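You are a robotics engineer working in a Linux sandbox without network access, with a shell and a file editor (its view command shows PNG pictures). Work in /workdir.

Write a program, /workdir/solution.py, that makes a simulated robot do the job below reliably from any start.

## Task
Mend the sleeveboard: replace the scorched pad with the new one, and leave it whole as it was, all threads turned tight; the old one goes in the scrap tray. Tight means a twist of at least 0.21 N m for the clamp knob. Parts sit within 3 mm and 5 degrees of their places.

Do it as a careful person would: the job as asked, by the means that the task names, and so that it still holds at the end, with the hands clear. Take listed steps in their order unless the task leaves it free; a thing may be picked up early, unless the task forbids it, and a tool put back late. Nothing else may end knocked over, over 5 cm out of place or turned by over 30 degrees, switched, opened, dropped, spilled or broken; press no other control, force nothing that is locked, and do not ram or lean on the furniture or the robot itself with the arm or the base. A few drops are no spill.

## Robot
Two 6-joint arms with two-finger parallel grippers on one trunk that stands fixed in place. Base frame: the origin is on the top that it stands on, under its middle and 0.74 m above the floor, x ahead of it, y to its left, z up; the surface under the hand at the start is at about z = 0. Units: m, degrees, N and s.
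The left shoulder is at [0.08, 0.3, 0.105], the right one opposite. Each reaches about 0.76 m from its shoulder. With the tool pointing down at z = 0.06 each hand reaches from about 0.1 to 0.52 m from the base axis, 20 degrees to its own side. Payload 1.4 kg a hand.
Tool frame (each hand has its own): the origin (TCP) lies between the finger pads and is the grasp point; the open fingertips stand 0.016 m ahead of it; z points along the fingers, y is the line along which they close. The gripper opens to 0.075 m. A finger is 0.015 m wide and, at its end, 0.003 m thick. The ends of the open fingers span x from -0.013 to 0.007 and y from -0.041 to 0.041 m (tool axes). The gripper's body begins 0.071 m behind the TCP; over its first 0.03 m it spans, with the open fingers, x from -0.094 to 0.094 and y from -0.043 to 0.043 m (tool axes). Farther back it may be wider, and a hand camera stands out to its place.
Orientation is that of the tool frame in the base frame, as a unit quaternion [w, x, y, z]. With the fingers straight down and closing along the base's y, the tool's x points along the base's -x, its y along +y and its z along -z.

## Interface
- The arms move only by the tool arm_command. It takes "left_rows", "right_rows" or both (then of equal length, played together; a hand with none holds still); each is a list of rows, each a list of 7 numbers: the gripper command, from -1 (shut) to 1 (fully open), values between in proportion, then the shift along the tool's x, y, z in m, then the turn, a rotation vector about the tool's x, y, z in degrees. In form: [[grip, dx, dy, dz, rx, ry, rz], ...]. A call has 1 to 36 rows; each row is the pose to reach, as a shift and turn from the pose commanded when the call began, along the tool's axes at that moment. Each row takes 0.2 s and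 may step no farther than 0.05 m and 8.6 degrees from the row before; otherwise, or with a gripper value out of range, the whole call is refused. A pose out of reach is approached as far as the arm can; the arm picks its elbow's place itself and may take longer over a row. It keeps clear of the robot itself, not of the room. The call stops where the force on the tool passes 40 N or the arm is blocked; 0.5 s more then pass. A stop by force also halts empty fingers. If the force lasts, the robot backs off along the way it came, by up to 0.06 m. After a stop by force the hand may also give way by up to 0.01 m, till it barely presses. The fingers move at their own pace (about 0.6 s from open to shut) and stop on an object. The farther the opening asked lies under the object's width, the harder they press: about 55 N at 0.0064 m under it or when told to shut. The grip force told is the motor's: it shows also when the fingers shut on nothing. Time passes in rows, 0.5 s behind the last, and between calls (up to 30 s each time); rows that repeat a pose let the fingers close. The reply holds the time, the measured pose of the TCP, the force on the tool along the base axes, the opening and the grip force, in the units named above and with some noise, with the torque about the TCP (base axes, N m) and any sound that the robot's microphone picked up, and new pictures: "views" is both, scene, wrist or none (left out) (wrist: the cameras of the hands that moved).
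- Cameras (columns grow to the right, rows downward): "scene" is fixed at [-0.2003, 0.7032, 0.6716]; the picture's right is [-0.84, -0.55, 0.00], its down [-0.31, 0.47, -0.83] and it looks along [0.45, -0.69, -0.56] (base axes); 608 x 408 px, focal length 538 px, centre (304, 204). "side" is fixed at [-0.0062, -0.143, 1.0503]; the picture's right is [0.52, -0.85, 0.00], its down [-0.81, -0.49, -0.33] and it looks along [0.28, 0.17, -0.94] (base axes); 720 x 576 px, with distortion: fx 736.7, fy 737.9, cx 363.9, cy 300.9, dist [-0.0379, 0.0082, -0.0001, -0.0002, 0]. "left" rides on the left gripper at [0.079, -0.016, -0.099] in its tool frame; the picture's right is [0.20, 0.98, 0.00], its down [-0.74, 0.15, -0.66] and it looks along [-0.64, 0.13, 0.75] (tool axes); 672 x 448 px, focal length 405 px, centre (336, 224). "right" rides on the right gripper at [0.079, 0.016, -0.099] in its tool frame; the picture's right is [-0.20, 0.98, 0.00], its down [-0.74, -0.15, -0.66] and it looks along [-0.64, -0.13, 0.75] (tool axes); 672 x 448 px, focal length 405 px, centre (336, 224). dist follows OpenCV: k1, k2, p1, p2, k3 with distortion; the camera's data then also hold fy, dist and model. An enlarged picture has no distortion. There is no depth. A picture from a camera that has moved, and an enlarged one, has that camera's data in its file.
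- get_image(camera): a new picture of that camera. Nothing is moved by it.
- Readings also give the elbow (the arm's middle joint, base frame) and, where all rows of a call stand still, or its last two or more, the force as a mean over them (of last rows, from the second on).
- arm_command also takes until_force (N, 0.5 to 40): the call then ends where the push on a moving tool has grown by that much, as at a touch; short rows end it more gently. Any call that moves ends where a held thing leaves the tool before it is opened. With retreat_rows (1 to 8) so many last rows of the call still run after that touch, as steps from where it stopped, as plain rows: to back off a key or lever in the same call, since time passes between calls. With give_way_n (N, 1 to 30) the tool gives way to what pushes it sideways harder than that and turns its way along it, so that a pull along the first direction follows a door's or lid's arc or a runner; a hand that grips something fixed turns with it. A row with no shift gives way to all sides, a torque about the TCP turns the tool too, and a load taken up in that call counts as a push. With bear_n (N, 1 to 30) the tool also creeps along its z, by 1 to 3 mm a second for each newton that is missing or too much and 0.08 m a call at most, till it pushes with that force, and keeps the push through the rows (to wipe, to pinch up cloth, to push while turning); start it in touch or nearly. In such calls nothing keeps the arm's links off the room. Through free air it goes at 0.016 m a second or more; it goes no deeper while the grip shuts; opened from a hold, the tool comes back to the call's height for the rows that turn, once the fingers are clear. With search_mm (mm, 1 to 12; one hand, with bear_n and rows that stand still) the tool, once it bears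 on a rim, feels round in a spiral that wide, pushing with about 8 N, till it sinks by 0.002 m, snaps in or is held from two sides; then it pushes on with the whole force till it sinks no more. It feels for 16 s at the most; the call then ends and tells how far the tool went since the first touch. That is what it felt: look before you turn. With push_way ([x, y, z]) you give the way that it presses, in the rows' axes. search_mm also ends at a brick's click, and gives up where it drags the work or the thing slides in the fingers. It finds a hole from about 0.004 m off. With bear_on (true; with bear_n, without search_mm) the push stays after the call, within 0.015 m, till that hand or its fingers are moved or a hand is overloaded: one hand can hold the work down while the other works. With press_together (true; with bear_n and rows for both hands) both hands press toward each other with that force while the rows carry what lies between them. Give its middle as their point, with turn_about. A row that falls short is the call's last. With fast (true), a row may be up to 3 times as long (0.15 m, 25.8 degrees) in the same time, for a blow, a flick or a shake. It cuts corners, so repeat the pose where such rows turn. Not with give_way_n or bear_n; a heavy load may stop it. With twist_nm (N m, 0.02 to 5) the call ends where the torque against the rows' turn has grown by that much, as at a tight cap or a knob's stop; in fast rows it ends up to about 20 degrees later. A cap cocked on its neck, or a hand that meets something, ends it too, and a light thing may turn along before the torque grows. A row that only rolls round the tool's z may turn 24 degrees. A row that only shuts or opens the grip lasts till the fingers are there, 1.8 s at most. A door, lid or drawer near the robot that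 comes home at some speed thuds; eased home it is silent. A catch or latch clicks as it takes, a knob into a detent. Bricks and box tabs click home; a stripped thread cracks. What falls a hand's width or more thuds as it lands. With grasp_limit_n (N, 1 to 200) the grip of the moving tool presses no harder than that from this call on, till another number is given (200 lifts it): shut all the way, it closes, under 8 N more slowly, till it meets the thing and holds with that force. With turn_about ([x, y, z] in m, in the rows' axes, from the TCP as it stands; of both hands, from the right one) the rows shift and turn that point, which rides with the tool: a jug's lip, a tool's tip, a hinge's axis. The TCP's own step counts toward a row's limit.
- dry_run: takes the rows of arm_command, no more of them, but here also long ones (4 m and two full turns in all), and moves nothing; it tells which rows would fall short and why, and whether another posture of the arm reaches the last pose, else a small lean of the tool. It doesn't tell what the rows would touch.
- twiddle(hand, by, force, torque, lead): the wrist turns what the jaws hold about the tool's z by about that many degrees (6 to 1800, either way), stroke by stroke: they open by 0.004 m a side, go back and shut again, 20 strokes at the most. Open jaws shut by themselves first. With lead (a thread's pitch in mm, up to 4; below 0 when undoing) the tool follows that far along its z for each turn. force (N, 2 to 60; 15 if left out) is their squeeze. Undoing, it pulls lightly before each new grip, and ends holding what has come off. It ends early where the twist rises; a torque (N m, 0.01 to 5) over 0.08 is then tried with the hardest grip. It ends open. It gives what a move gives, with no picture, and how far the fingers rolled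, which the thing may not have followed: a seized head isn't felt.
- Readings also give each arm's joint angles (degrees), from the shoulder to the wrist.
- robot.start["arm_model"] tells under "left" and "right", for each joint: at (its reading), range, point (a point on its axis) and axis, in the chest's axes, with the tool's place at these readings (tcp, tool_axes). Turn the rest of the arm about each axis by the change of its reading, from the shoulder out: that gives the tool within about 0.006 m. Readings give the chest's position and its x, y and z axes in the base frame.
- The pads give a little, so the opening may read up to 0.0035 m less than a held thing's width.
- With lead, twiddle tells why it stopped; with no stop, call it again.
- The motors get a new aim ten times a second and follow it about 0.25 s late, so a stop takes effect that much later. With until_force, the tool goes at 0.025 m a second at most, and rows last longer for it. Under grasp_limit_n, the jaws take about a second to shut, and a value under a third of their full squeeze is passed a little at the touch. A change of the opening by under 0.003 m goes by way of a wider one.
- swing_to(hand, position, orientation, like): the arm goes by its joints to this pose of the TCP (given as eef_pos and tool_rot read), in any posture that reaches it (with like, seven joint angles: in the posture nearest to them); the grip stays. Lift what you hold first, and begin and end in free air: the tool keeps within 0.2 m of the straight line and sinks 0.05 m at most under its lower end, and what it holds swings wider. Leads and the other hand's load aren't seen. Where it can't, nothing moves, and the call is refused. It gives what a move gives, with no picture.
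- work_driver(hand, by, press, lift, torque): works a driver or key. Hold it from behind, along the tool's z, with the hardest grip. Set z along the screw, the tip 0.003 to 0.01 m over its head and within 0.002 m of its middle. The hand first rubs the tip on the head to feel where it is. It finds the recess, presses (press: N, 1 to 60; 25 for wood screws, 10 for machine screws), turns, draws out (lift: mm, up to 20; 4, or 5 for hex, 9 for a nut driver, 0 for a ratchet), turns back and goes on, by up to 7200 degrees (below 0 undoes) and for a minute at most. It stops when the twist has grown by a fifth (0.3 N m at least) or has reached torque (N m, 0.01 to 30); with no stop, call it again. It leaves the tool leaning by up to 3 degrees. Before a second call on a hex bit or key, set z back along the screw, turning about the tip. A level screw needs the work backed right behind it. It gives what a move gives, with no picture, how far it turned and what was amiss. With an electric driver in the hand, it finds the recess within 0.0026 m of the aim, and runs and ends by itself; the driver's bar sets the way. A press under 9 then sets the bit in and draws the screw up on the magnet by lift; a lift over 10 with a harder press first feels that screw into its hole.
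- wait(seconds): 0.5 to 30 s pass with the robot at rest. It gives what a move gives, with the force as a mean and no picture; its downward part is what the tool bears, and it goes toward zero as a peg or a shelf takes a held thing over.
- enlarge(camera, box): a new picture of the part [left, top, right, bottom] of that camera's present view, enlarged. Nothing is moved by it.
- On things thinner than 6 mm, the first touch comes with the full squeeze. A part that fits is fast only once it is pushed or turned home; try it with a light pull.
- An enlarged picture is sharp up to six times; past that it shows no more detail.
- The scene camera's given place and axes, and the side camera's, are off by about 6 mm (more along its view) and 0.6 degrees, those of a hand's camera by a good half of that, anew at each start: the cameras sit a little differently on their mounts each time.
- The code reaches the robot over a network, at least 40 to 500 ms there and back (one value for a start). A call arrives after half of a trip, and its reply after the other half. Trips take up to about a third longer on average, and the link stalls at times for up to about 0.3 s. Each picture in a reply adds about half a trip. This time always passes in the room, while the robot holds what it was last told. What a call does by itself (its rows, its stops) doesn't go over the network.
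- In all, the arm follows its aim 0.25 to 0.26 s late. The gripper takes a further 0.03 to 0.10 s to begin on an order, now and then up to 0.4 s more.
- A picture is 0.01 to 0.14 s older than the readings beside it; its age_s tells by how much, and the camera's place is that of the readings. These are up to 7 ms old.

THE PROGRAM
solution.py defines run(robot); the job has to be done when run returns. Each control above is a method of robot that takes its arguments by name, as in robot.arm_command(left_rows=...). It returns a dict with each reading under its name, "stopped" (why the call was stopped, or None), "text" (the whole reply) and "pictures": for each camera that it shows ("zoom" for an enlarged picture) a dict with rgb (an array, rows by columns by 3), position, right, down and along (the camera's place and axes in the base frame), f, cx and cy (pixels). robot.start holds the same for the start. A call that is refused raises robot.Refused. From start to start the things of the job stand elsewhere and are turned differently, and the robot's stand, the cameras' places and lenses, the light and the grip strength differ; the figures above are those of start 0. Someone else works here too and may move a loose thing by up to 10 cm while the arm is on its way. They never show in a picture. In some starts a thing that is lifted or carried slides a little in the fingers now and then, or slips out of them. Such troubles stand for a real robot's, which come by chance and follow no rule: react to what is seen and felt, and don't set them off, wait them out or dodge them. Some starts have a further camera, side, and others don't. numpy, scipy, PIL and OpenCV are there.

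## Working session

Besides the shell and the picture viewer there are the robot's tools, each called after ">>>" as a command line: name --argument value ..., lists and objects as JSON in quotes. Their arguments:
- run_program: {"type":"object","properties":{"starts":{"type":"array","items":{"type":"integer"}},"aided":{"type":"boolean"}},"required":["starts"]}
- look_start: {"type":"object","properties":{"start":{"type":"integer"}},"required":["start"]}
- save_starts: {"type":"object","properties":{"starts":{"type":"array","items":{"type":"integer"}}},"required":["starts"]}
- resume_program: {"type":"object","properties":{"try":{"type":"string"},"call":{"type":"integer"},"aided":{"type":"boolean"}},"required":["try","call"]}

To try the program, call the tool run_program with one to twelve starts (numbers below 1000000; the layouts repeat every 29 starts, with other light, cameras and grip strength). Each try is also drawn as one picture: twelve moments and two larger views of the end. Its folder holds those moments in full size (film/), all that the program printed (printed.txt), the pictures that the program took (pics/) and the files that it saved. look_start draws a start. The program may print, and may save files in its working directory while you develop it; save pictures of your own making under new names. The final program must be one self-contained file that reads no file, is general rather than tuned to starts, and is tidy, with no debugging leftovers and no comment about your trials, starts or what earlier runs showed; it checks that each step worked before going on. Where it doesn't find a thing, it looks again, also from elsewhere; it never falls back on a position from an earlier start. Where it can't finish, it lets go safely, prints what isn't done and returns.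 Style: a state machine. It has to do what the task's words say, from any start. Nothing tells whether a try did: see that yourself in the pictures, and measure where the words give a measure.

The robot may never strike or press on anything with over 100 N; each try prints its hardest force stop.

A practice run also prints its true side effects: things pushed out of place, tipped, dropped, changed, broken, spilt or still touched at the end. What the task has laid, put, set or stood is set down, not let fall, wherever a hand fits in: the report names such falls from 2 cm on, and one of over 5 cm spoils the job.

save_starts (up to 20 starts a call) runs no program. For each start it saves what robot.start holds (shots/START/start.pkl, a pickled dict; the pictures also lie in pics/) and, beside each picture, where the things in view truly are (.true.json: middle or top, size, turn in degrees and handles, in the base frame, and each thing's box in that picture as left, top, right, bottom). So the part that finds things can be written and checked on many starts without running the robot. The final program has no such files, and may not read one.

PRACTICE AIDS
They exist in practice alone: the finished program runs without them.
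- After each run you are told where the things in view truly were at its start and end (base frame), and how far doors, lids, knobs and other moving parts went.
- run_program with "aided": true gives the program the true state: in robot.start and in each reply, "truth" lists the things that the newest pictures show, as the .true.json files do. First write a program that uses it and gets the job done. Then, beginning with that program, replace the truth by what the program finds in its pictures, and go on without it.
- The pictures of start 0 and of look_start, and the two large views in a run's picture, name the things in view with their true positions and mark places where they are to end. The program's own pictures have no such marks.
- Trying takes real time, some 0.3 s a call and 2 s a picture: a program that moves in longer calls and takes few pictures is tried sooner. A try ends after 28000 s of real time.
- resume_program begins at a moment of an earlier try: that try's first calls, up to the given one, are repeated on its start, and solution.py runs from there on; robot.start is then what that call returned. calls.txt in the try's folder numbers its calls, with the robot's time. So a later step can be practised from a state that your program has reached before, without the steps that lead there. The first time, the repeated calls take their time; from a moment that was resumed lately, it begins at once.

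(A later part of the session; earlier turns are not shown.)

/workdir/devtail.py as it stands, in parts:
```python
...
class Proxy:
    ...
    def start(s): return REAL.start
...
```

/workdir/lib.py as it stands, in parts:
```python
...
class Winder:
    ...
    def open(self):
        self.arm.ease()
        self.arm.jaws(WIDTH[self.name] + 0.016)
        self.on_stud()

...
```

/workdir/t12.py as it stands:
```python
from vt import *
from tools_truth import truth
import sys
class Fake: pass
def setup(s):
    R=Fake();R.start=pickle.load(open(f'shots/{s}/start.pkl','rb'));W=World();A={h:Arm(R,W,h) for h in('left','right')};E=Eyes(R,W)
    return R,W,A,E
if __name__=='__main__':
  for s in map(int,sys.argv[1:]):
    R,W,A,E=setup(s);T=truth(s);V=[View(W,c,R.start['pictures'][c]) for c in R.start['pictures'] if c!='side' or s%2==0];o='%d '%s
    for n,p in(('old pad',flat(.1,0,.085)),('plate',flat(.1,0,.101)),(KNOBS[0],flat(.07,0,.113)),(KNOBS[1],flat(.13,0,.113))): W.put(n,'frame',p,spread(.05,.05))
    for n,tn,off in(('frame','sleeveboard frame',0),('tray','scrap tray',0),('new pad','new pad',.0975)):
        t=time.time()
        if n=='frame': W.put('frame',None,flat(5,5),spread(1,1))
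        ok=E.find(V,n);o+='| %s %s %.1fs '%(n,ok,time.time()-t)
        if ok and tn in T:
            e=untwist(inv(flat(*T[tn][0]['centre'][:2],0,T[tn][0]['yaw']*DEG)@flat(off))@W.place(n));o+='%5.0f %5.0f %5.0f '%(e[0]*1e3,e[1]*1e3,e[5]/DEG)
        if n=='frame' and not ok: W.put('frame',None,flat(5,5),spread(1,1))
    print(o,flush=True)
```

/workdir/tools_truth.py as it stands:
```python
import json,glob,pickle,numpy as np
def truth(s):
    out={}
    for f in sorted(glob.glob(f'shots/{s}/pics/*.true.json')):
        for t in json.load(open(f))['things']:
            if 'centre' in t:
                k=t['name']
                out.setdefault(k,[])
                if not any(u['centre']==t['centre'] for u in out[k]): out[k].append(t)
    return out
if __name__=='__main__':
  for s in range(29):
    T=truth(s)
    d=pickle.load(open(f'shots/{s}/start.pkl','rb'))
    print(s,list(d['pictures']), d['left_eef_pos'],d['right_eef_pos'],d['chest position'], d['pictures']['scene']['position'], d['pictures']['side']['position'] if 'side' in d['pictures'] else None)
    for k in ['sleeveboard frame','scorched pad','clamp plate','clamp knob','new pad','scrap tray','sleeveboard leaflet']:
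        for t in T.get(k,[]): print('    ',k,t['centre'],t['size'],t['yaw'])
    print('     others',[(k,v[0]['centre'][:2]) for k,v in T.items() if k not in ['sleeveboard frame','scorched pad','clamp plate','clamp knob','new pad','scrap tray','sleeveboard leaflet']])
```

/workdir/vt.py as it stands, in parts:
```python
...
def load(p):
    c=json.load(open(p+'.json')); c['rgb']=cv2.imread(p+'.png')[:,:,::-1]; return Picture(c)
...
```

```bash
cd /workdir; cat src/88_job.py; cat devtail.py; cat sol_dev.py; cat rs.sh; cat show.sh
```

```text
# ---------------------------------------------------------------- the job

MISHAPS = 30
VAIN_SEARCH = 5


class Job:
    """The state machine. Each state does one step, checks it and gives the next state."""

    def __init__(self, robot):
        self.robot, self.hands = robot, Hands(robot)
        self.world, self.plan = self.hands.world, self.hands.plan
        self.mishaps, self.tight, self.kept_hold = 0, set(), False
        self.surveys = [self.find_board, self.calibrate]
        for name, (x, y) in {"frame": (0.2, 0), "tray": (0.4, 0), "new pad": (0.3, 0.3)}.items():
            self.world.put(name, LOST, flat(x, y), spread(1, 1))
        for name in ("old pad", *SMALL):
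            self.world.put(name, "frame", SEATS[name], spread(0.25, 0.15))

    def run(self):
        state = self.rise
        while state:
            state = self.step(state)

    def step(self, state):
        try:
            return state()
        except (Trouble, self.robot.Refused) as trouble:
            print(f"Trouble: {trouble}.")
            self.mishaps += 1
            return self.recover if self.mishaps < MISHAPS else self.give_up

    def rise(self):
        for arm in self.hands.arms:
            self.hands.rise(arm, 0.05)
            arm.reach(lookout(arm, 0), 0.01, step=0.025)
            self.hands.rest(arm)
        return self.choose

    def choose(self):
        """The next state: first what is not known, then the next step; a hand lays aside what that step has no use for."""
        if self.surveys:
            return self.surveys[0]
        for name in ("frame", "tray", *PADS, *SMALL):
            if not self.world.known(name):
                return partial(self.search, name)
        state, name = self.next_step()
        for arm in self.hands.arms:
            if arm.held not in (None, name):
                return partial(self.put_aside, arm)
        return partial(state, name) if name else state

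    def next_step(self):
        """The step that is due, from where the parts are, and the part that it concerns."""
        on_board = self.world.children("frame")
        self.tight &= set(on_board)
        if "old pad" in on_board or not {"new pad", "plate"} <= set(on_board):
            for knob in KNOBS:
                if knob in on_board:
                    return self.undo_knob, knob
            if "plate" in on_board:
                return self.remove_part, "plate"
        if self.world.parents["old pad"] != "tray":
            return self.scrap_part, "old pad"
        for name in ("new pad", *SMALL):
            if name not in on_board:
                return self.fit_knob if name in KNOBS else self.fit_part, name
        for knob in KNOBS:
            if knob not in self.tight:
                return self.tighten_knob, knob
        return self.inspect, None

    def find_board(self):
        eyes = self.hands.eyes
        for arm in self.hands.lookouts("frame"):
            if eyes.find([*eyes.overviews(), eyes.view(arm.side)], "frame"):
                self.surveys = [self.calibrate]
                return self.choose
        raise Trouble("the sleeveboard is nowhere to be seen")

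    def calibrate(self):
        """Each hand looks at the board from several postures, which shows its joints' errors, and at the table."""
        hands = self.hands
        if not self.world.known("frame"):
            return self.find_board
        for arm in hands.nearest_arms("frame"):
            out = self.world.place("frame")[:2, 3] - arm.chain.foot[:2]
            hands.go(arm, lookout(arm, arm.outward * np.arctan2(out[1], out[0]) / DEG), 0.01)
            hands.sight(arm, "frame")
            for roll in (0, -70, 70):
                tool = self.plan.vantage(arm, "frame", roll * DEG)
                if tool is not None:
                    hands.go(arm, tool, 0.008)
                    hands.sight(arm, "frame")
            for outward, roll in ((-35, 0), (0, 0), (10, -95 * arm.outward), (REST, 0)):
                hands.go(arm, lookout(arm, outward, roll), 0.01)
                hands.look(arm, "frame")
        self.surveys = []
        return self.choose

    def search(self, name):
        if not self.hands.search(name):
            self.mishaps += VAIN_SEARCH
            raise Trouble(f"the {name} is nowhere to be seen")
        return self.choose

    def winder(self, knob):
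        """A winder with the arm and the grasp that turn this knob best."""
        grasps, against = grasps_of(knob)
        seat = self.world.place("frame") @ SEATS[knob]
        costs = np.array([self.plan.strokes(arm, knob, seat, grasps)[0] + against for arm in self.hands.arms])
        a, k = np.unravel_index(costs.argmin(), costs.shape)
        return Winder(self.hands, self.hands.arms[a], knob, grasps[k])

    def put_aside(self, arm):
        spot = self.hands.destination(arm, self.plan.onto_table(arm.held))
        if spot is None:
            raise Trouble(f"there is no place to put the {arm.held} down")
        self.hands.lay(arm, spot)
        return self.choose

    def fetch(self, name, goal):
        """Takes a thing in a hand that can bring it to its goal; gives that arm and the pose that the thing is to get.

        Where need be, one hand puts it down for the other. A thing that is still held after a trouble is kept for one
        more try, and taken anew for the next.
        """
        hands = self.hands
        arm = next((arm for arm in hands.arms if arm.held == name), None)
        keep = self.kept_hold = arm is not None and not self.kept_hold
        for _ in range(5):
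            if arm is None:
                arm, grasp, between = self.plan.transfer(name, goal)
                hands.take(arm, name, grasp)
                keep, self.kept_hold = True, False
                if between is not None:
                    hands.lay(arm, between)
            if arm.held and keep and hands.destination(arm, goal) is not None:
                return arm, hands.destination(arm, goal)
            if arm.held:
                self.put_aside(arm)
            arm = None
        raise Trouble(f"the {name} does not get within reach of its place")

    def undo_knob(self, knob):
        self.winder(knob).undo()
        return self.choose

    def remove_part(self, name):
        self.fetch(name, self.plan.onto_table(name))
        return self.choose

    def scrap_part(self, name):
        tray = self.world.place("tray")
        arm, place = self.fetch(name, self.plan.onto(name, tray @ IN_TRAY))
        self.hands.lay(arm, inv(tray) @ place, "tray")
        if self.world.parents[name] != "tray":
            raise Trouble(f"the {name} does not lie in the tray")
        return self.choose

    def fit_part(self, name):
        arm, _ = self.fetch(name, self.plan.onto(name, (self.world.place("frame") @ SEATS[name])[None]))
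        self.hands.slip_on(arm)
        return self.choose

    def fit_knob(self, knob):
        arm, _ = self.fetch(knob, self.plan.onto_stud(knob, self.world.place("frame") @ SEATS[knob]))
        Winder(self.hands, arm, knob, inv(self.world.local(knob))).start_thread()
        return self.choose

    def tighten_knob(self, knob):
        winder = self.winder(knob)
        winder.tighten()
        if winder.rise > NEAR_SEAT:
            raise Trouble(f"the {knob} binds above its seat")
        self.tight.add(knob)
        return self.choose

    def inspect(self):
        """A last look at the board with its parts, and at the old pad in the tray."""
        for name in ("frame", "tray", "old pad"):
            self.hands.sight(self.hands.visit(name) or self.hands.nearest_arms(name)[0], name)
        if not self.hands.in_tray("old pad"):
            self.world.attach("old pad", None)
            raise Trouble("the old pad does not lie in the tray")
        return self.retire

    def retire(self):
        for arm in self.hands.arms:
            self.hands.rest(arm)
        print("The sleeveboard is mended.")
        return None

    def recover(self):
        """Notes what the hands still hold, and gets them clear of the work."""
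        hands = self.hands
        for arm in hands.arms:
            arm.pause()
            arm.ease()
            if arm.held and not hands.holds(arm, arm.held):
                self.world.forget(arm.held)
            if not arm.held and arm.grip < -0.99:
                arm.jaws(arm.opening + 0.016 if arm.opening > 0.02 else OPEN)
            if arm.tool[2, 3] < 0.16:
                hands.withdraw(arm, min(0.05, 0.165 - arm.tool[2, 3]))
        return self.choose

    def free_hand(self, arm):
        if arm.held:
            self.put_aside(arm)

    def give_up(self):
        """Lays down what the hands hold, takes them away and tells what is not done."""
        steps = [self.recover]
        for arm in self.hands.arms:
            steps += [partial(self.free_hand, arm), self.recover] * 3 + [partial(self.hands.rest, arm)]
        for step in steps:
            try:
                step()
            except (Trouble, self.robot.Refused) as trouble:
                print(f"Trouble: {trouble}.")
        places = {"old pad": "tray", **dict.fromkeys(("new pad", *SMALL), "frame")}
        undone = [f"the {name} is not in its place" for name, place in places.items() if self.world.parents[name] != place]
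        undone += [f"the {knob} is not tightened" for knob in KNOBS if knob not in self.tight]
        print("Not done: " + "; ".join(undone or ["the last check"]) + ".")
        return None


def run(robot):
    Job(robot).run()
# dev instrumentation: logging against truth, pickling for resume
import pickle,time,os,json,sys
import lib
from lib import *
tilt_of=lambda T:np.arccos(np.clip(T[2,2],-1,1))
REAL=None;TRUTH={};CALLS=[0];CLOCK=[0.];LAST=[None];T0=time.time()
class Proxy:
    def __getstate__(s): return {}
    @property
    def start(s): return REAL.start
    @property
    def Refused(s): return REAL.Refused
    def __getattr__(s,k):
        if k.startswith('__'): raise AttributeError(k)
        def call(**kw):
            CALLS[0]+=1;r=getattr(REAL,k)(**kw);CLOCK[0]=r.get('clock',CLOCK[0]);LAST[0]=r
            if r.get('truth'):
                got={}
                for t in r['truth']:
                    if 'centre' in t and not any(u['centre']==t['centre'] for u in got.get(t['name'],[])): got.setdefault(t['name'],[]).append(t)
                TRUTH.clear();TRUTH.update(got)
            if k=='arm_command':
                tx=r['text']
                if r['stopped'] or any(w in tx for w in('reach','short','sound','Sound','heard','thud','click','crack','left the','leaves')): log('   !!',' | '.join(l for l in tx.split('\n') if any(w in l for w in('stopped','reach','short','ound','heard','thud','click','crack','left the','leaves')))[:260])
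            return r
        return call
def log(*a): print('[%d %.0fs]'%(CALLS[0],CLOCK[0]),*a,flush=True)
TN={'frame':('sleeveboard frame',(0,0,.06)),'old pad':('scorched pad',(-.0975,0,.008)),'new pad':('new pad',(-.0975,0,.008)),'plate':('clamp plate',(0,0,.006)),'tray':('scrap tray',(0,0,.0125)),KNOBS[0]:('clamp knob',(0,0,.009)),KNOBS[1]:('clamp knob',(0,0,.009))}
def err(W,n):
    tn,off=TN[n]
    if tn not in TRUTH: return ''
    T=W.place(n);p=carry(T,off);t=min(TRUTH[tn],key=lambda t:np.linalg.norm(p-t['centre']))
    d=(p-t['centre'])*1e3;dy=wrap(yaw_of(T)-t.get('yaw',0)*DEG)/DEG
    if n in('plate','tray'): dy=(dy+90)%180-90
    return 'err %.1f %.1f %.1f yaw %.1f tilt %.1f/%s'%(*d,0 if n in KNOBS else dy,tilt_of(T)/DEG,t.get('tilt'))
FITS=[];OBS=[]
_fit=lib.fit_shape
def fit_shape2(*a,**k):
    f=_fit(*a,**k);f.shape=a[1];f.others=a[4] if len(a)>4 else ();FITS.append(f);return f
lib.fit_shape=fit_shape2
_track=Eyes.track
def track(s,view,name,*aa):
    FITS.clear();W=s.world;b=inv(W.place(view.camera))@W.place(name);t=time.process_time();r=_track(s,view,name,*aa);d=untwist(inv(b)@inv(W.place(view.camera))@W.place(name))
    if r is not None: log('  track',view.camera[:-7],name,r,' '.join('%.2f/%d'%(f.share,f.n) for f in (FITS[:2]+([max(FITS[2:],key=lambda f:f.share)] if FITS[2:] else []))),'moved %.1fmm %.1fdeg'%(np.linalg.norm(d[:3])*1e3,np.linalg.norm(d[3:])/DEG),err(W,name),'%.1fs'%(time.process_time()-t))
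    if r and view.camera[:-7] in W.arms:
        A=W.arms[view.camera[:-7]];f=max(FITS,key=lambda f:f.share);OBS.append(dict(call=CALLS[0],side=A.side,name=name,q=A.q,slack=A.slack,T=f.T,info=f.information,pull=f.pull,share=f.share,n=f.n,truth=dict(TRUTH),parent=W.parents[name],mount=W.local(view.camera),held=A.held));pickle.dump((OBS,{k:a.chain for k,a in W.arms.items()}),open('obs.pkl','wb'))
    if r is not None and (r is False or max(f.share for f in FITS)<(.5 if name in KNOBS else .7)):
        import vt;os.makedirs('dbg',exist_ok=True);cv2.imwrite('dbg/%04d_%s_%s.jpg'%(CALLS[0],view.camera[:-7],name.replace(' ','')),vt.draw(view.picture,FITS[:1],tag=name))
    return r
Eyes.track=track
def wrapm(cls,m,fmt=None):
    f=getattr(cls,m)
    def g(s,*a,**k):
        t=time.process_time();r=f(s,*a,**k)
        log(' ',m,*[x if isinstance(x,str) else x.side for x in a if isinstance(x,(str,Arm))],fmt(s,a,r) if fmt else '','cpu %.1f'%(time.process_time()-t));return r
    setattr(cls,m,g)
wrapm(Eyes,'find',lambda s,a,r:'%s %s'%(r,err(s.world,a[1]) if r else ''))
wrapm(Hands,'travel',lambda s,a,r:'to %s off %.1f'%((a[1][:3,3]*1e3).round(),a[0].off(a[1])*1e3))
wrapm(Hands,'lower',lambda s,a,r:'left %.1f side %s F %s'%(r*1e3,((a[0].tool[:2,3]-a[1][:2,3])*1e3).round(1),a[0].force))
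wrapm(Arm,'jaws',lambda s,a,r:'%s %.1f'%(s.side,s.opening*1e3))
wrapm(Planner,'transfer',lambda s,a,r:'%s x %.0f lean %.0f %s'%(r[0].side,r[1][0,3]*1e3,np.arccos(min(1,-r[1][2,2]))/DEG,'RELAY' if r[2] is not None else ''))
wrapm(Winder,'swing',lambda s,a,r:'%s yaw %.0f (%.0f..%.0f) rise %.2f off %s F %s T %s'%(r,s.yaw()/DEG,s.low/DEG,s.high/DEG,s.rise*1e3,(untwist(inv(s.tool(s.yaw(),s.rise))@s.arm.tool)[:3]*1e3).round(1),s.arm.force,s.arm.torque))
wrapm(Winder,'measure',lambda s,a,r:'rise %.2f true %s'%(s.rise*1e3,[t['centre'][2] for t in TRUTH.get('clamp knob',[])]))
wrapm(World,'doubt_between',lambda s,a,r:'%.1f'%(r*1e3))
wrapm(Hands,'note_support',lambda s,a,r:str(s.world.parents[a[0]]))
wrapm(Winder,'twist_up',lambda s,a,r:'%s yaw %.0f T %s'%(r,s.yaw()/DEG,TW[-9:]))
TW=[]
wrapm(Winder,'comes_off',lambda s,a,r:'%s F %s'%(r,s.arm.force))
SENDS=[];_send=Arm.send
def send(s,aims,passed=(),**o):
    a0,q0=s.aim.copy(),s.q.copy();r=_send(s,aims,passed,**o);TW.append(round(float(s.torque[2]),2));SENDS.append(dict(call=CALLS[0],side=s.side,aim0=a0,q0=q0,aims=np.array(aims),q=s.q,aim=s.aim,o=o,held=s.held,F=s.force,T=s.torque,ok=r,caller=[f.name for f in __import__('traceback').extract_stack()[-7:-1]]));return r
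Arm.send=send
def dump_map(J,tag):
    E=J.hands.eyes;h=J.plan.heights();im=np.dstack([E.bare/np.maximum(E.seen,1e-3)*(E.seen>.08),np.clip(h/.14,0,1),E.seen])*255
    os.makedirs('dbg',exist_ok=True);cv2.imwrite('dbg/map_%s.png'%tag,cv2.resize(np.ascontiguousarray(im.transpose(1,0,2)[::-1,::-1]).astype(np.uint8),None,fx=2,fy=2,interpolation=0))
_step=Job.step
STOP=[None]
def step(s,state):
    nm=getattr(state,'__name__',None) or state.func.__name__+' '+str([getattr(a,'held',a) for a in state.args])
    log('STATE',nm,'wall %.0f'%(time.time()-T0));os.makedirs('st',exist_ok=True)
    pickle.dump((s,state),open('st/%d.pkl'%CALLS[0],'wb'))
    if STOP[0] and STOP[0](nm): dump_map(s,'end');return None
    return _step(s,state)
Job.step=step
def begin(robot,resume=None,stop=None):
    global REAL;REAL=robot;STOP[0]=stop
    if resume:
        J,state=pickle.load(open(resume,'rb'));CALLS[0]=int(os.path.basename(resume)[:-4]);return J,state
    J=Job(Proxy());return J,J.rise
def go(robot,resume=None,stop=None):
    J,state=begin(robot,resume,stop)
    try:
        while state: state=J.step(state)
    finally:
        pickle.dump(SENDS,open('sends.pkl','wb'));dump_map(J,'end');log('END wall %.0f'%(time.time()-T0),[(a.error/DEG).round(1) for a in J.hands.arms])
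    return J
import sys; sys.path.insert(0,'/workdir')
import devtail
def run(robot):
    try: devtail.go(robot)
    except Exception:
        import traceback;devtail.log(traceback.format_exc()[-700:])
    print('\n'*3000)
#!/bin/bash
# rs.sh RUN : short summary of each try
cd /workdir; for r in runs/$1_*; do echo "== $r $(grep -E 'mended|Not done' $r/printed.txt | cut -c1-60) $(grep -o '^\[[0-9]* [0-9]*s\] END wall [0-9]*' $r/printed.txt)"
grep -E 'Trouble|!!|Error|twist_up False' $r/printed.txt | grep -v 'torque grew' | sed 's/ cpu [0-9.]*$//; s/  */ /g' | cut -c1-${2:-130} | uniq -c | head -${3:-12}; done
show () 
{ 
    grep -v '^$' $1/printed.txt | awk -v a=$2 -v b=$3 '{ if (match($0,/^\[[0-9]+/)) c=substr($0,2,RLENGTH-1)+0; if (c>=a && c<=b) print }' | sed 's/ cpu [0-9.]*$//; s/  */ /g' | cut -c1-${4:-170}
}
ctx () 
{ 
    grep -v '^$' runs/$1/printed.txt | grep -v -E 'jaws|STATE choose' | grep -m1 -B$3 -A$4 "$2" | sed 's/ cpu [0-9.]*$//; s/  */ /g' | cut -c1-${5:-150}
}
```

```bash
cd /workdir; cat src/60_eyes.py; cat t13.py
```

```text
# ---------------------------------------------------------------- looking

CELL = 0.005
GRID = np.stack(np.meshgrid(np.arange(-0.15, 0.75, CELL), np.arange(-0.8, 0.85, CELL)), -1)
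BALL = unit(np.array([v for v in np.ndindex(3, 3, 3) if v != (1, 1, 1)]) - 1.0)[::2]
BALL = np.vstack([BALL, -BALL])
CAMERA_BOX = np.array([(x, y, z) for x in (0.02, 0.115) for y in (-0.04, 0.04) for z in (-0.135, -0.085)])
RESTING = spread(np.array([0, 0, 0.4]), np.array([0.1, 0.1, 0]))
ROUGH = spread(np.array([7, 7, 0.4]), np.array([0.1, 0.1, 4]))
PUSHED = spread(np.array([6, 6, 0]), np.array([0, 0, 3]))
SLID = spread(np.array([5, 0.5, 4]), np.array([0.5, 5, 0.5]))
LENGTHWISE = np.array([-1, 1, -2, 2, -3, 3, -4, 4, -5, 5]) * 0.018
PICTURE_NOISE = spread(0.15, 0.05)


def arm_shape(arm, angles):
    """The whole arm, in the base frame."""
    tool, shape = arm.tool_at(angles), Shape()
    bones = [arm.chain.foot, *arm.bones(angles), carry(tool, (arm.chain.wrist[0], 0, -0.12))]
    for a, b in zip(bones, bones[1:]):
        shape.solid(np.vstack([a + 0.048 * BALL, b + 0.048 * BALL]), "metal")
    return shape.solid(carry(tool, CAMERA_BOX), "black").add(fingers_shape(arm.opening), tool)


def in_hand(T, cov):
    """A covariance about the finger pads, as that of a thing at T in the tool frame."""
    A = adjoint(inv(T) @ flat(z=0.009))
    return A @ cov @ A.T


def cells(points):
    return ((points[..., :2] - GRID[0, 0]) / CELL).round().astype(int)


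def grow(image, by):
    size = 2 * round(by) + 1
    return cv2.dilate(image, cv2.getStructuringElement(cv2.MORPH_ELLIPSE, (size, size)))


def paint_evidence(colour, paint):
    """From 0 to 1, how clearly colours that are compared with the table's show a paint."""
    if paint == "metal":
        steps = [cv2.Sobel(colour, -1, dx, 1 - dx, scale=0.25) * ANY_CONTRAST for dx in (1, 0)]
        return saturate(np.sqrt(sum(step ** 2 for step in steps).sum(2)), 0.35).astype(np.float32)
    way, seen = PAINTS[paint] / SCATTER, colour / SCATTER
    along = seen @ unit(way)
    alike = np.clip((along / (np.linalg.norm(seen, axis=2) + 1e-6) - 0.6) / 0.2, 0, 1)
    return (alike * np.clip((along / np.linalg.norm(way) - 0.3) / 0.3, 0, 1)).astype(np.float32)


def template(shape, cell):
    """A shape from above, as layers of height, paint, points and weights; a ring round each layer counts against it."""
    reach = np.abs(np.vstack(shape.corners)[:, :2]).max(0) + 0.03
    points = np.stack(np.meshgrid(*(np.arange(-r, r, cell) for r in reach)), -1)
    layers, covered = {}, False
    for k in np.argsort([-corners[:, 2].max() for corners in shape.corners]):
        top, planes = shape.corners[k][:, 2].max(), shape.planes[k]
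        inside = (points @ planes[:, :2].T + (top - 0.0005) * planes[:, 2] + planes[:, 3]).max(2) < 0
        layer = layers.setdefault(PAINT_NAMES[shape.paints[k]], [top, False, False])
        layer[1:] = layer[1] | inside & ~np.array(covered), layer[2] | inside
        covered = covered | inside
    if len(layers) > 1:
        layers.pop("metal", None)
    for paint, (top, shown, inside) in layers.items():
        near, far = (grow(inside.astype(np.uint8), by / cell) > 0 for by in (0.010, 0.024))
        pro = shape.edges[shape.edges[:, 2] > top - 0.001, :2] if paint == "metal" else points[shown]
        contra = points[far & ~near]
        if len(pro) > 30:
            weights = np.r_[np.full(len(pro), 1 / len(pro)), np.full(len(contra), -0.6 / len(contra))]
            yield top, paint, np.vstack([pro, contra]), weights * (2 if top > 0.05 and paint != "black" else 1)


class View:
    """A picture that has just been taken."""

    def __init__(self, world, camera, data):
        self.world, self.camera, self.picture = world, camera + " camera", Picture(data)
        if self.camera not in world.parents:
            parent = camera if camera in world.arms else None
            mount = inv(world.place(parent)) @ self.picture.told
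            world.put(self.camera, parent, mount, spread(np.array([2.2, 2.2, 5]), 0.3) * (1 if parent else 6))
        self.robot = [(arm_shape(arm, arm.angles), arm.tool, arm.side) for arm in world.arms.values()]

    def scene(self, without=()):
        """The robot and the known things, as shapes with their poses in the camera's frame."""
        world, back = self.world, inv(self.world.place(self.camera))
        robot = [(shape, back @ world.place(side) @ inv(tool)) for shape, tool, side in self.robot]
        return robot + [(BODIES[name], back @ world.place(name)) for name in world.things() if name not in without]

    def uncovered(self, without=()):
        """The pixels that neither the robot nor a known thing covers."""
        mask = np.zeros(self.picture.size[::-1], np.uint8)
        for shape, T in self.scene(without):
            for corners in shape.corners:
                points = carry(T, corners)
                if points[:, 2].min() > 0.002:
                    pixels = np.clip(self.picture.pixels(points), -5000, 5000).astype(np.int32)
                    cv2.fillConvexPoly(mask, cv2.convexHull(pixels), 1)
        if self.world.parents[self.camera]:
            mask[-len(mask) // 7:] = 1
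        return 1 - grow(mask, 5).astype(np.float32)

    def from_above(self, image, grid, z):
        """An image of the picture's size laid onto a level grid; 0 where the picture does not reach."""
        points = carry(inv(self.world.place(self.camera)), np.dstack([grid, np.full(grid.shape[:2], z)]))
        pixels = self.picture.pixels(points)
        return (sample(image, pixels).T * (self.picture.shows(pixels) & (points[..., 2] > 0.03)).T).T

    def tinted(self, uncovered):
        """The picture's colours compared with the table's; None if too little of the table shows."""
        colour = cv2.GaussianBlur(self.picture.colour, (0, 0), 1.0)
        near = GRID[(np.abs(GRID[:, 0, 1]) < 0.6)][:, np.abs(GRID[0, :, 0] - 0.24) < 0.22]
        seen = self.from_above(colour, near, 0)[self.from_above(uncovered, near, 0) > 0.99]
        if len(seen) < 200:
            return None
        table = np.median(seen, 0)
        for _ in range(3):
            table = np.average(seen, 0, np.exp(-np.sum(((seen - table) / SCATTER) ** 2, 1)) + 1e-9)
        return (colour - table).astype(np.float32)


class Eyes:
    """Takes pictures, finds and follows the things in them, and notes where the table is bare."""

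    def __init__(self, robot, world):
        self.robot, self.world = robot, world
        self.fixed = [camera for camera in robot.start["pictures"] if camera not in world.arms]
        self.bare, self.seen = np.zeros((2, *GRID.shape[:2]), np.float32)
        self.finger_fits = dict.fromkeys(world.arms, 0)
        views = {camera: View(world, camera, data) for camera, data in robot.start["pictures"].items()}
        self.lenses = {camera: view.picture for camera, view in views.items()}
        for view in views.values():
            self.note_fingers(view)

    def view(self, camera):
        if camera in self.world.arms:
            self.world.arms[camera].pause()
        view = View(self.world, camera, self.robot.get_image(camera=camera)["pictures"][camera])
        self.note_fingers(view)
        return view

    def overviews(self):
        return [self.view(camera) for camera in self.fixed]

    def note_fingers(self, view):
        """The open fingers in a hand's picture tell how its camera sits."""
        side = self.world.parents[view.camera]
        if side and self.finger_fits[side] < 4 and self.world.arms[side].opening > OPEN - 0.001:
            guess, H = self.world.between(view.camera, side)
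            noise = spread(0.3, 0.15)
            fit = fit_shape(view.picture, fingers_shape(OPEN), guess, H @ self.world.P @ H.T + noise)
            if fit.share > 0.7:
                self.world.observe(view.camera, side, fit.T, fit.information, fit.pull, noise)
                self.finger_fits[side] += 1

    def note_table(self, view):
        uncovered = view.uncovered()
        colour = view.tinted(uncovered)
        if colour is not None:
            plain = (np.abs(colour - (-0.2, 0, 0)) < (0.6, 0.085, 0.095)).all(2) & (paint_evidence(colour, "metal") < 0.3)
            plain = 1 - grow((~plain & (uncovered > 0)).astype(np.uint8), 3).astype(np.float32)
            distance = np.linalg.norm(GRID - self.world.place(view.camera)[:2, 3], axis=2)
            weight = (view.from_above(uncovered, GRID, 0) > 0.99) * np.clip((0.55 - distance) / 0.3, 0, 1)
            self.bare += 0.4 * weight * (view.from_above(plain, GRID, 0) - self.bare)
            self.seen += 0.4 * weight * (1 - self.seen)

    def group(self, name):
        """A thing and the parts whose places on it are well known: their names and their joint shape."""
        names, shape = [name], Shape().add(SHAPES[name], np.eye(4))
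        for child in self.world.children(name):
            shift, yaw = self.world.doubt(child)[:3].max(), self.world.doubt(child)[5]
            if child == "plate" or (shift < 0.3 * MM if child in KNOBS else shift < 0.45 * MM and yaw < 0.2 * DEG):
                names.append(child)
                shape.add(SHAPES[child], self.world.local(child))
        return names, shape

    def showing(self, view, name):
        """How many edge points of a thing a view should show."""
        names, shape = self.group(name)
        return Edges(view.picture, shape, inv(self.world.place(view.camera)) @ self.world.place(name), view.scene(names)).n

    def track(self, view, name, least=0.55):
        """Follows a thing in a view: True if it is there, False if it is missing, None if the view can't tell.

        At least that share of its edges has to be found; fewer do for a knob that is known to be among dark things.
        """
        if self.showing(view, name) < 20:
            return None
        world = self.world
        names, shape = self.group(name)
        others, parent = view.scene(names), world.parents[name]
        guess, H = world.between(view.camera, name)
        cov = H @ world.P @ H.T + PICTURE_NOISE
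        best = fit = fit_shape(view.picture, shape, guess, cov, others)
        loose = in_hand(world.local(name), SLID) if parent in world.arms else PUSHED
        for shift in (0, *LENGTHWISE) if parent != "frame" else ():
            if shift and (best.share > 0.86 or parent or name in SMALL):
                break
            moved = fit_shape(view.picture, shape, guess @ flat(shift), cov + loose, others)
            enough = moved.share * moved.n > fit.share * fit.n + 3 if shift else moved.n > 0.7 * fit.n
            if enough and moved.share > max(0.6, best.share, fit.share + max(0.04, 10 / (moved.n + 1))):
                best, way = moved, shift
        if best is not fit:
            world.loosen(name, loose + spread(X * way / MM, 0))
            fit = best
        if fit.share < (0.33 if name in KNOBS and parent else least):
            return False
        world.observe(view.camera, name, fit.T, fit.information, fit.pull, PICTURE_NOISE)
        return True

    def candidates(self, views, name, z, around):
        """The places at height z where the colours in the views match a thing best."""
        names, shape = self.group(name)
        small = name in SMALL
        cell, grid = CELL, GRID
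        if small:
            cell, steps = 0.0025, np.arange(-0.3, 0.3, 0.0025)
            grid = np.stack(np.meshgrid(steps, steps), -1) + around[:2]
        layers = list(template(shape, cell))
        maps = np.zeros((len(layers), *grid.shape[:2]), np.float32)
        for view in views:
            uncovered = view.uncovered([other for other in self.world.things() if other in names or z > 0 or not small])
            colour = view.tinted(view.uncovered(names))
            for k, (top, paint, _, _) in enumerate(layers if colour is not None else ()):
                evidence = cv2.GaussianBlur(paint_evidence(colour, paint), (0, 0), 1.0)
                evidence = grow(evidence, 4) if paint == "blue" else evidence
                maps[k] += view.from_above(evidence * uncovered, grid, z + top)
        yaws = np.arange(0, 1 if name in KNOBS else 180 if name in ("plate", "tray") else 360, 5) * DEG
        scores = np.zeros((len(yaws), *grid.shape[:2]), np.float32)
        for score, yaw in zip(scores, yaws):
            for image, (_, _, points, weights) in zip(maps, layers):
                at = (points @ rot(Z * yaw)[:2, :2].T / cell).round().astype(int)
                half = np.abs(at).max(0)
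                kernel = np.zeros(2 * half[::-1] + 1, np.float32)
                np.add.at(kernel, tuple((at + half).T[::-1]), weights)
                score += cv2.filter2D(image, -1, kernel, borderType=cv2.BORDER_CONSTANT)
        scores *= (grid[..., 0] > 0.02) & (grid[..., 0] < 0.58) & (np.abs(grid[..., 1]) < 0.68)
        if z > 0:
            support = inv(self.world.place("tray" if z == TRAY_FLOOR else "frame"))
            scores *= (np.abs(grid @ support[:2, :2].T + support[:2, 3]) < (0.17, 0.05)).all(2)
        for _ in range(4):
            k, row, column = np.unravel_index(scores.argmax(), scores.shape)
            if scores.max() > 0.15:
                yield flat(*grid[row, column], z, yaws[k])
            near = np.linalg.norm(grid - grid[row, column], axis=2) < (0.015 if small else 0.16)
            scores[np.abs(wrap(yaws - yaws[k])) < 40 * DEG] *= ~near

    def proof(self, views, name):
        """How much the views speak for a thing near the place that it is given."""
        world, (names, shape), proof = self.world, self.group(name), 0
        for view in views:
            guess, H = world.between(view.camera, name)
            fit = fit_shape(view.picture, shape, guess, H @ world.P @ H.T + PICTURE_NOISE, view.scene(names))
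            proof += max(0, fit.share - 0.55) * fit.n / len(SHAPES[name].edges)
        return proof

    def find(self, views, name, heights=(0.0,), hints=(), refuted=()):
        """Searches the views for a thing at these heights, and tries hints (pose, covariance); tells if it was found."""
        world, best = self.world, (0.04, None)
        world.forget(name)
        last = world.place(name)
        guesses = [(T, ROUGH) for z in heights for T in self.candidates(views, name, z, last[:3, 3])]
        for T, cov in [*hints, *guesses]:
            if name in ("plate", "tray") and abs(wrap(yaw_of(T) - yaw_of(last))) > np.pi / 2:
                T = T @ flat(yaw=np.pi)
            world.put(name, None, T, cov)
            doubt = 1 + (name in SMALL) * np.sum((T - last)[:2, 3] ** 2) / 0.2 ** 2
            doubt *= 3 ** sum(np.linalg.norm((T - wrong)[:3, 3]) < 0.03 for wrong in refuted)
            best = max(best, (self.proof(views, name) / doubt, (T, cov)), key=lambda pair: pair[0])
        if best[1]:
            world.put(name, None, *best[1])
            if any([self.track(view, name) for view in views]):
                return True
        world.put(name, LOST, last, ROUGH)
        return False
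from t12 import *
for s in map(int,sys.argv[1:]):
    R,W,A,E=setup(s);T=truth(s);P=Planner(W,E);t0=time.time()
    g=lambda n:flat(*T[n][0]['centre'][:2],0,T[n][0]['yaw']*DEG)
    B=g('sleeveboard frame');W.put('frame',None,B,spread(1,1));W.put('new pad',None,g('new pad')@flat(.0975),spread(1,1))
    tr=g('scrap tray') if 'scrap tray' in T else flat(.42,.05,0,-np.pi/2);W.put('tray',None,tr,spread(1,1))
    m=(GRID[...,0]<.53)&(GRID[...,0]>0)&~((GRID[...,1]<-.3)&(GRID[...,0]>.2));E.seen[:]=1;E.bare[:]=m
    [W.put(n,LOST,flat(2,2),spread(1,1)) for n in SMALL];W.put('old pad','frame',flat(.1,0,.085),spread(1,1));o='%2d'%s
    def d(a,G,sp): return ' %s x%4.0f lean%4.0f %s |'%(a.side[0],G[0,3]*1e3,np.degrees(np.arcsin(-G[2,0]))*-1,'RELAY' if sp is not None else '     ')
    try:
        o+=' old'+d(*P.transfer('old pad',P.onto('old pad',tr@flat(0,0,.004,np.array([0,np.pi]))@flat(.0975))))
        W.put('old pad',LOST,flat(2,2),spread(1,1));goal=P.onto('new pad',(B@flat(.1,0,.085))[None])
        a,G,sp=P.transfer('new pad',goal);o+=' new'+d(a,G,sp)
        if sp is not None:
            W.put('new pad',None,sp,spread(1,1));o+=d(*P.transfer('new pad',goal))
        for x in STUDS:
            gr,ag=grasps_of(KNOBS[0]);c=[P.strokes(a,KNOBS[0],B@flat(x,0,.113),gr) for a in A.values()];tot=np.array([u[0]+ag for u in c]);i,k=np.unravel_index(tot.argmin(),tot.shape)
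            o+=' knob %s lean %d sweep %.0f'%('lr'[i],4*k,(c[i][2,k]-c[i][1,k])/DEG)
    except Trouble as e: o+=str(e)
    print(o,'%.1fs'%(time.time()-t0),flush=True)
```

```bash
cd /workdir; cat t36.py; cat t35.py | head -40; cat t12.py; cat ed.py; python3 -c "
import pickle,numpy as np
s=pickle.load(open('shots/0/start.pkl','rb'));print(s['arm_model']['left']['range'],s['arm_model']['left']['at'])"
```

```text
from t35 import *
for extra in ([],[(-0.06,s*0.085,-0.075) for s in(-1,1)]):
    pts=np.vstack([HAND,tips(.075),*extra]) if extra else np.vstack([HAND,tips(.075)])
    P=carry(Tn,pts)
    D=np.array([np.minimum(*[np.linalg.norm(P-f-Z*.02,axis=2).min(1) for f in foot]),seg(P,Bn[:,None,0],Bn[:,None,1]).min(1),seg(P,np.array([.02,0,0]),np.array([-.16,0,.5])).min(1)])
    best=[]
    for a in np.arange(.09,.135,.005):
        for b in np.arange(.02,.075,.005):
            for c in np.arange(.02,.085,.005):
                d=(D-np.array([a,b,c])[:,None]).min(0);best.append(((d[bn]>0).mean(),(d[~bn]<0).mean(),a,b,c))
    best=np.array(best)
    for lim in (.2,.1,.03,.01):
        k=best[best[:,0]<=lim];print(len(extra),lim,k[k[:,1].argmin()])
    print(D[:,-9::3].T)
from t34 import *
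from scipy.optimize import least_squares
# extra known events
ex=[(0,1,-104,-27,142.5,65,97,112),(0,1,-105,-27,140.5,68,102,111),(1,1,79.5,46,62,66,92,57)]
near=(do<.23)|(dm<.26)|(dx<.25)
Tn,Bn,sn,bn=T[near],B[near],side[near],bad[near]
for e in ex:
    c=CH[('left','right')[e[0]]];q=np.array(e[2:])*DEG
    for _ in range(3): Tn=np.r_[Tn,c.tool(q)[None]];Bn=np.r_[Bn,c.bones(q)[None]];sn=np.r_[sn,e[0]];bn=np.r_[bn,True]
def model(x,T,B,s,K):
    sp=x[9:].reshape(K,4);C=np.vstack([sp[:,:3],sp[:,:3]*(1,-1,1)]);r=np.r_[sp[:,3],sp[:,3]]
    P=carry(T,C);f=foot[s][:,None];g=foot[1-s][:,None]
    d=[seg(P,f,f+Z*x[0])-x[1],seg(P,g,g+Z*x[0])-x[1],seg(P,B[:,None,0],B[:,None,1])-x[2],seg(P,np.array([x[3],0,0]),np.array([x[4],0,.5]))-x[5],seg(P,np.zeros(3),Z*x[6])-x[7]]
    return np.array(d)-r
def res(x,K):
    d=model(x,Tn,Bn,sn,K).min((0,2))
    return np.r_[np.where(bn,np.maximum(0,d+.001)*2,np.maximum(0,.001-d)),.02*(x-x0)]
if __name__=='__main__':
  for seed in range(int(sys.argv[1]),int(sys.argv[2])):
    rng=np.random.default_rng(seed)
    sp=np.array([(0,.04,0,.02),(-.044,.07,-.085,.035),(.08,.015,-.11,.035),(-.044,0,-.17,.04),(-.03,.05,-.04,.025),(-.09,.02,-.085,.02)])
    K=len(sp);x0=np.r_[.1,.04,.035,0,-.15,.02,.05,.05,0,sp.ravel()]
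    r=least_squares(res,x0+rng.normal(size=len(x0))*.008*(seed>0),args=(K,),loss='soft_l1',f_scale=.003,max_nfev=40)
    D=model(r.x,Tn,Bn,sn,K);d=D.min((0,2))
    print(seed,'cost %.5f'%r.cost,'bad',np.percentile(d[bn],[50,90,97,100]),'good',np.percentile(d[~bn],[0,.3,1,3]),d[-9::3]);print(r.x[:9]);print(r.x[9:].reshape(K,4))
    w=D[:,bn].transpose(1,0,2).reshape(bn.sum(),-1).argmin(1);print(collections.Counter(zip((w//(2*K)).tolist(),(w%K).tolist())))
from vt import *
from tools_truth import truth
import sys
class Fake: pass
def setup(s):
    R=Fake();R.start=pickle.load(open(f'shots/{s}/start.pkl','rb'));W=World();A={h:Arm(R,W,h) for h in('left','right')};E=Eyes(R,W)
    return R,W,A,E
if __name__=='__main__':
  for s in map(int,sys.argv[1:]):
    R,W,A,E=setup(s);T=truth(s);V=[View(W,c,R.start['pictures'][c]) for c in R.start['pictures'] if c!='side' or s%2==0];o='%d '%s
    for n,p in(('old pad',flat(.1,0,.085)),('plate',flat(.1,0,.101)),(KNOBS[0],flat(.07,0,.113)),(KNOBS[1],flat(.13,0,.113))): W.put(n,'frame',p,spread(.05,.05))
    for n,tn,off in(('frame','sleeveboard frame',0),('tray','scrap tray',0),('new pad','new pad',.0975)):
        t=time.time()
        if n=='frame': W.put('frame',None,flat(5,5),spread(1,1))
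        ok=E.find(V,n);o+='| %s %s %.1fs '%(n,ok,time.time()-t)
        if ok and tn in T:
            e=untwist(inv(flat(*T[tn][0]['centre'][:2],0,T[tn][0]['yaw']*DEG)@flat(off))@W.place(n));o+='%5.0f %5.0f %5.0f '%(e[0]*1e3,e[1]*1e3,e[5]/DEG)
        if n=='frame' and not ok: W.put('frame',None,flat(5,5),spread(1,1))
    print(o,flush=True)
def sub(f,a,b):
    f='/workdir/src/'+{p[:2]:p for p in __import__('os').listdir('/workdir/src')}[str(f)]
    s=open(f).read();assert s.count(a)==1,(f,a,s.count(a));open(f,'w').write(s.replace(a,b))
def between(f,a,z,b):
    "replace from the start of a up to (not including) z"
    f='/workdir/src/'+{p[:2]:p for p in __import__('os').listdir('/workdir/src')}[str(f)]
    s=open(f).read();assert s.count(a)==1,(f,a,s.count(a));i=s.index(a);j=s.index(z,i+1) if z else len(s);open(f,'w').write(s[:i]+b+s[j:])
[[-148.0, 173.0], [-88.0, 118.0], [0.0, 0.0], [2.0, 175.0], [-88.0, 88.0], [2.0, 178.0], [-118.0, 118.0]] [0.5, 25.29, 0.0, 75.37, 80.44, 89.66, 0.64]
```

```bash
cd /workdir; for s in 201 204 207 211; do echo == $s; cat runs/023_start$s/printed.txt | uniq -c | head -24 | cut -c1-200; done; ls runs | tail -20
```

```text
== 201
      1 Trouble: the frame is not seen where it was.
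      1 Trouble: the first knob is not seen where it was.
      1 The sleeveboard is mended.
== 204
     31 Trouble: the right hand does not get to its place.
      1 Not done: the new pad is not in its place; the plate is not in its place; the first knob is not in its place; the second knob is not in its place; the first knob is not tightened; the second k
== 207
      5 Trouble: the right hand does not get to its place.
      1 Trouble: the right arm was stopped: stopped in row 3 (right hand): the force on the tool passed its limit at 40 N (the readings are from after the stop); the commanded pose is now the measured
      1 Trouble: the right hand does not get to its place.
      1 Trouble: the right arm was stopped: stopped in row 3 (right hand): the force on the tool passed its limit at 40 N (the readings are from after the stop); the commanded pose is now the measured
      5 Trouble: the right hand does not get to its place.
      1 Trouble: the right arm was stopped: stopped in row 7 (right hand): the arm was blocked (hand on something outside); the commanded pose is now the measured one.
      1 Trouble: the right hand could not be lifted: stopped in row 6 (right hand): the arm was blocked (hand on something outside); the commanded pose is now the measured one.
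      1 Trouble: the right hand could not be lifted: stopped in row 3 (right hand): the arm was blocked (hand on something outside); the commanded pose is now the measured one.
      1 Trouble: the right hand could not be lifted: stopped in row 6 (right hand): the arm was blocked (hand on something outside); the commanded pose is now the measured one.
      1 Trouble: the right hand could not be lifted: stopped in row 7 (right hand): the arm was blocked (hand on something outside); the commanded pose is now the measured one.
      1 Trouble: the right hand could not be lifted: stopped in row 4 (right hand): the arm was blocked (hand on something outside); the commanded pose is now the measured one.
      1 Trouble: the right arm was stopped: stopped in row 3 (right hand): the arm was blocked (hand on something outside); the commanded pose is now the measured one.
      2 Trouble: the right hand could not be lifted: stopped in row 4 (right hand): the arm was blocked (hand on something outside); the commanded pose is now the measured one.
      1 Trouble: the right arm was stopped: stopped in row 4 (right hand): the arm was blocked (hand on something outside); the commanded pose is now the measured one.
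      1 Trouble: the right hand could not be lifted: stopped in row 4 (right hand): the arm was blocked (hand on something outside); the commanded pose is now the measured one.
      1 Trouble: the right hand could not be lifted: stopped in row 3 (right hand): the arm was blocked (hand on something outside); the commanded pose is now the measured one.
      1 Trouble: the right hand could not be lifted: stopped in row 6 (right hand): the arm was blocked (hand on something outside); the commanded pose is now the measured one.
      1 Trouble: the right hand could not be lifted: stopped in row 4 (right hand): the arm was blocked (hand on something outside); the commanded pose is now the measured one.
      1 Trouble: the right arm was stopped: stopped in row 4 (right hand): the force on the tool passed its limit at 40 N (the readings are from after the stop); the commanded pose is now the measured
      1 Trouble: the right hand could not be lifted: stopped in row 1 (right hand): the arm was blocked (hand on something outside); the commanded pose is now the measured one.
      1 Trouble: the right arm was stopped: stopped in row 4 (right hand): the arm was blocked (hand on something outside); the commanded pose is now the measured one.
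      1 Trouble: the right hand could not be lifted: stopped in row 3 (right hand): the arm was blocked (hand on something outside); the commanded pose is now the measured one.
      1 Trouble: the right hand could not be lifted: stopped in row 2 (right hand): the arm was blocked (hand on something outside); the commanded pose is now the measured one.
      1 Trouble: the right hand could not be lifted: stopped in row 3 (right hand): the arm was blocked (hand on something outside); the commanded pose is now the measured one.
== 211
     30 Trouble: the fingers meet something beside the new pad.
      1 Trouble: the left hand does not get to its place.
      1 Not done: the new pad is not in its place; the plate is not in its place; the first knob is not in its place; the second knob is not in its place; the first knob is not tightened; the second k
023_start201
023_start202
023_start203
023_start204
023_start205
023_start206
023_start207
023_start208
023_start209
023_start210
023_start211
024_start201
024_start204
024_start207
024_start211
025_start8
x13_start14
x13_start2
x13_start5
x13_start9
```

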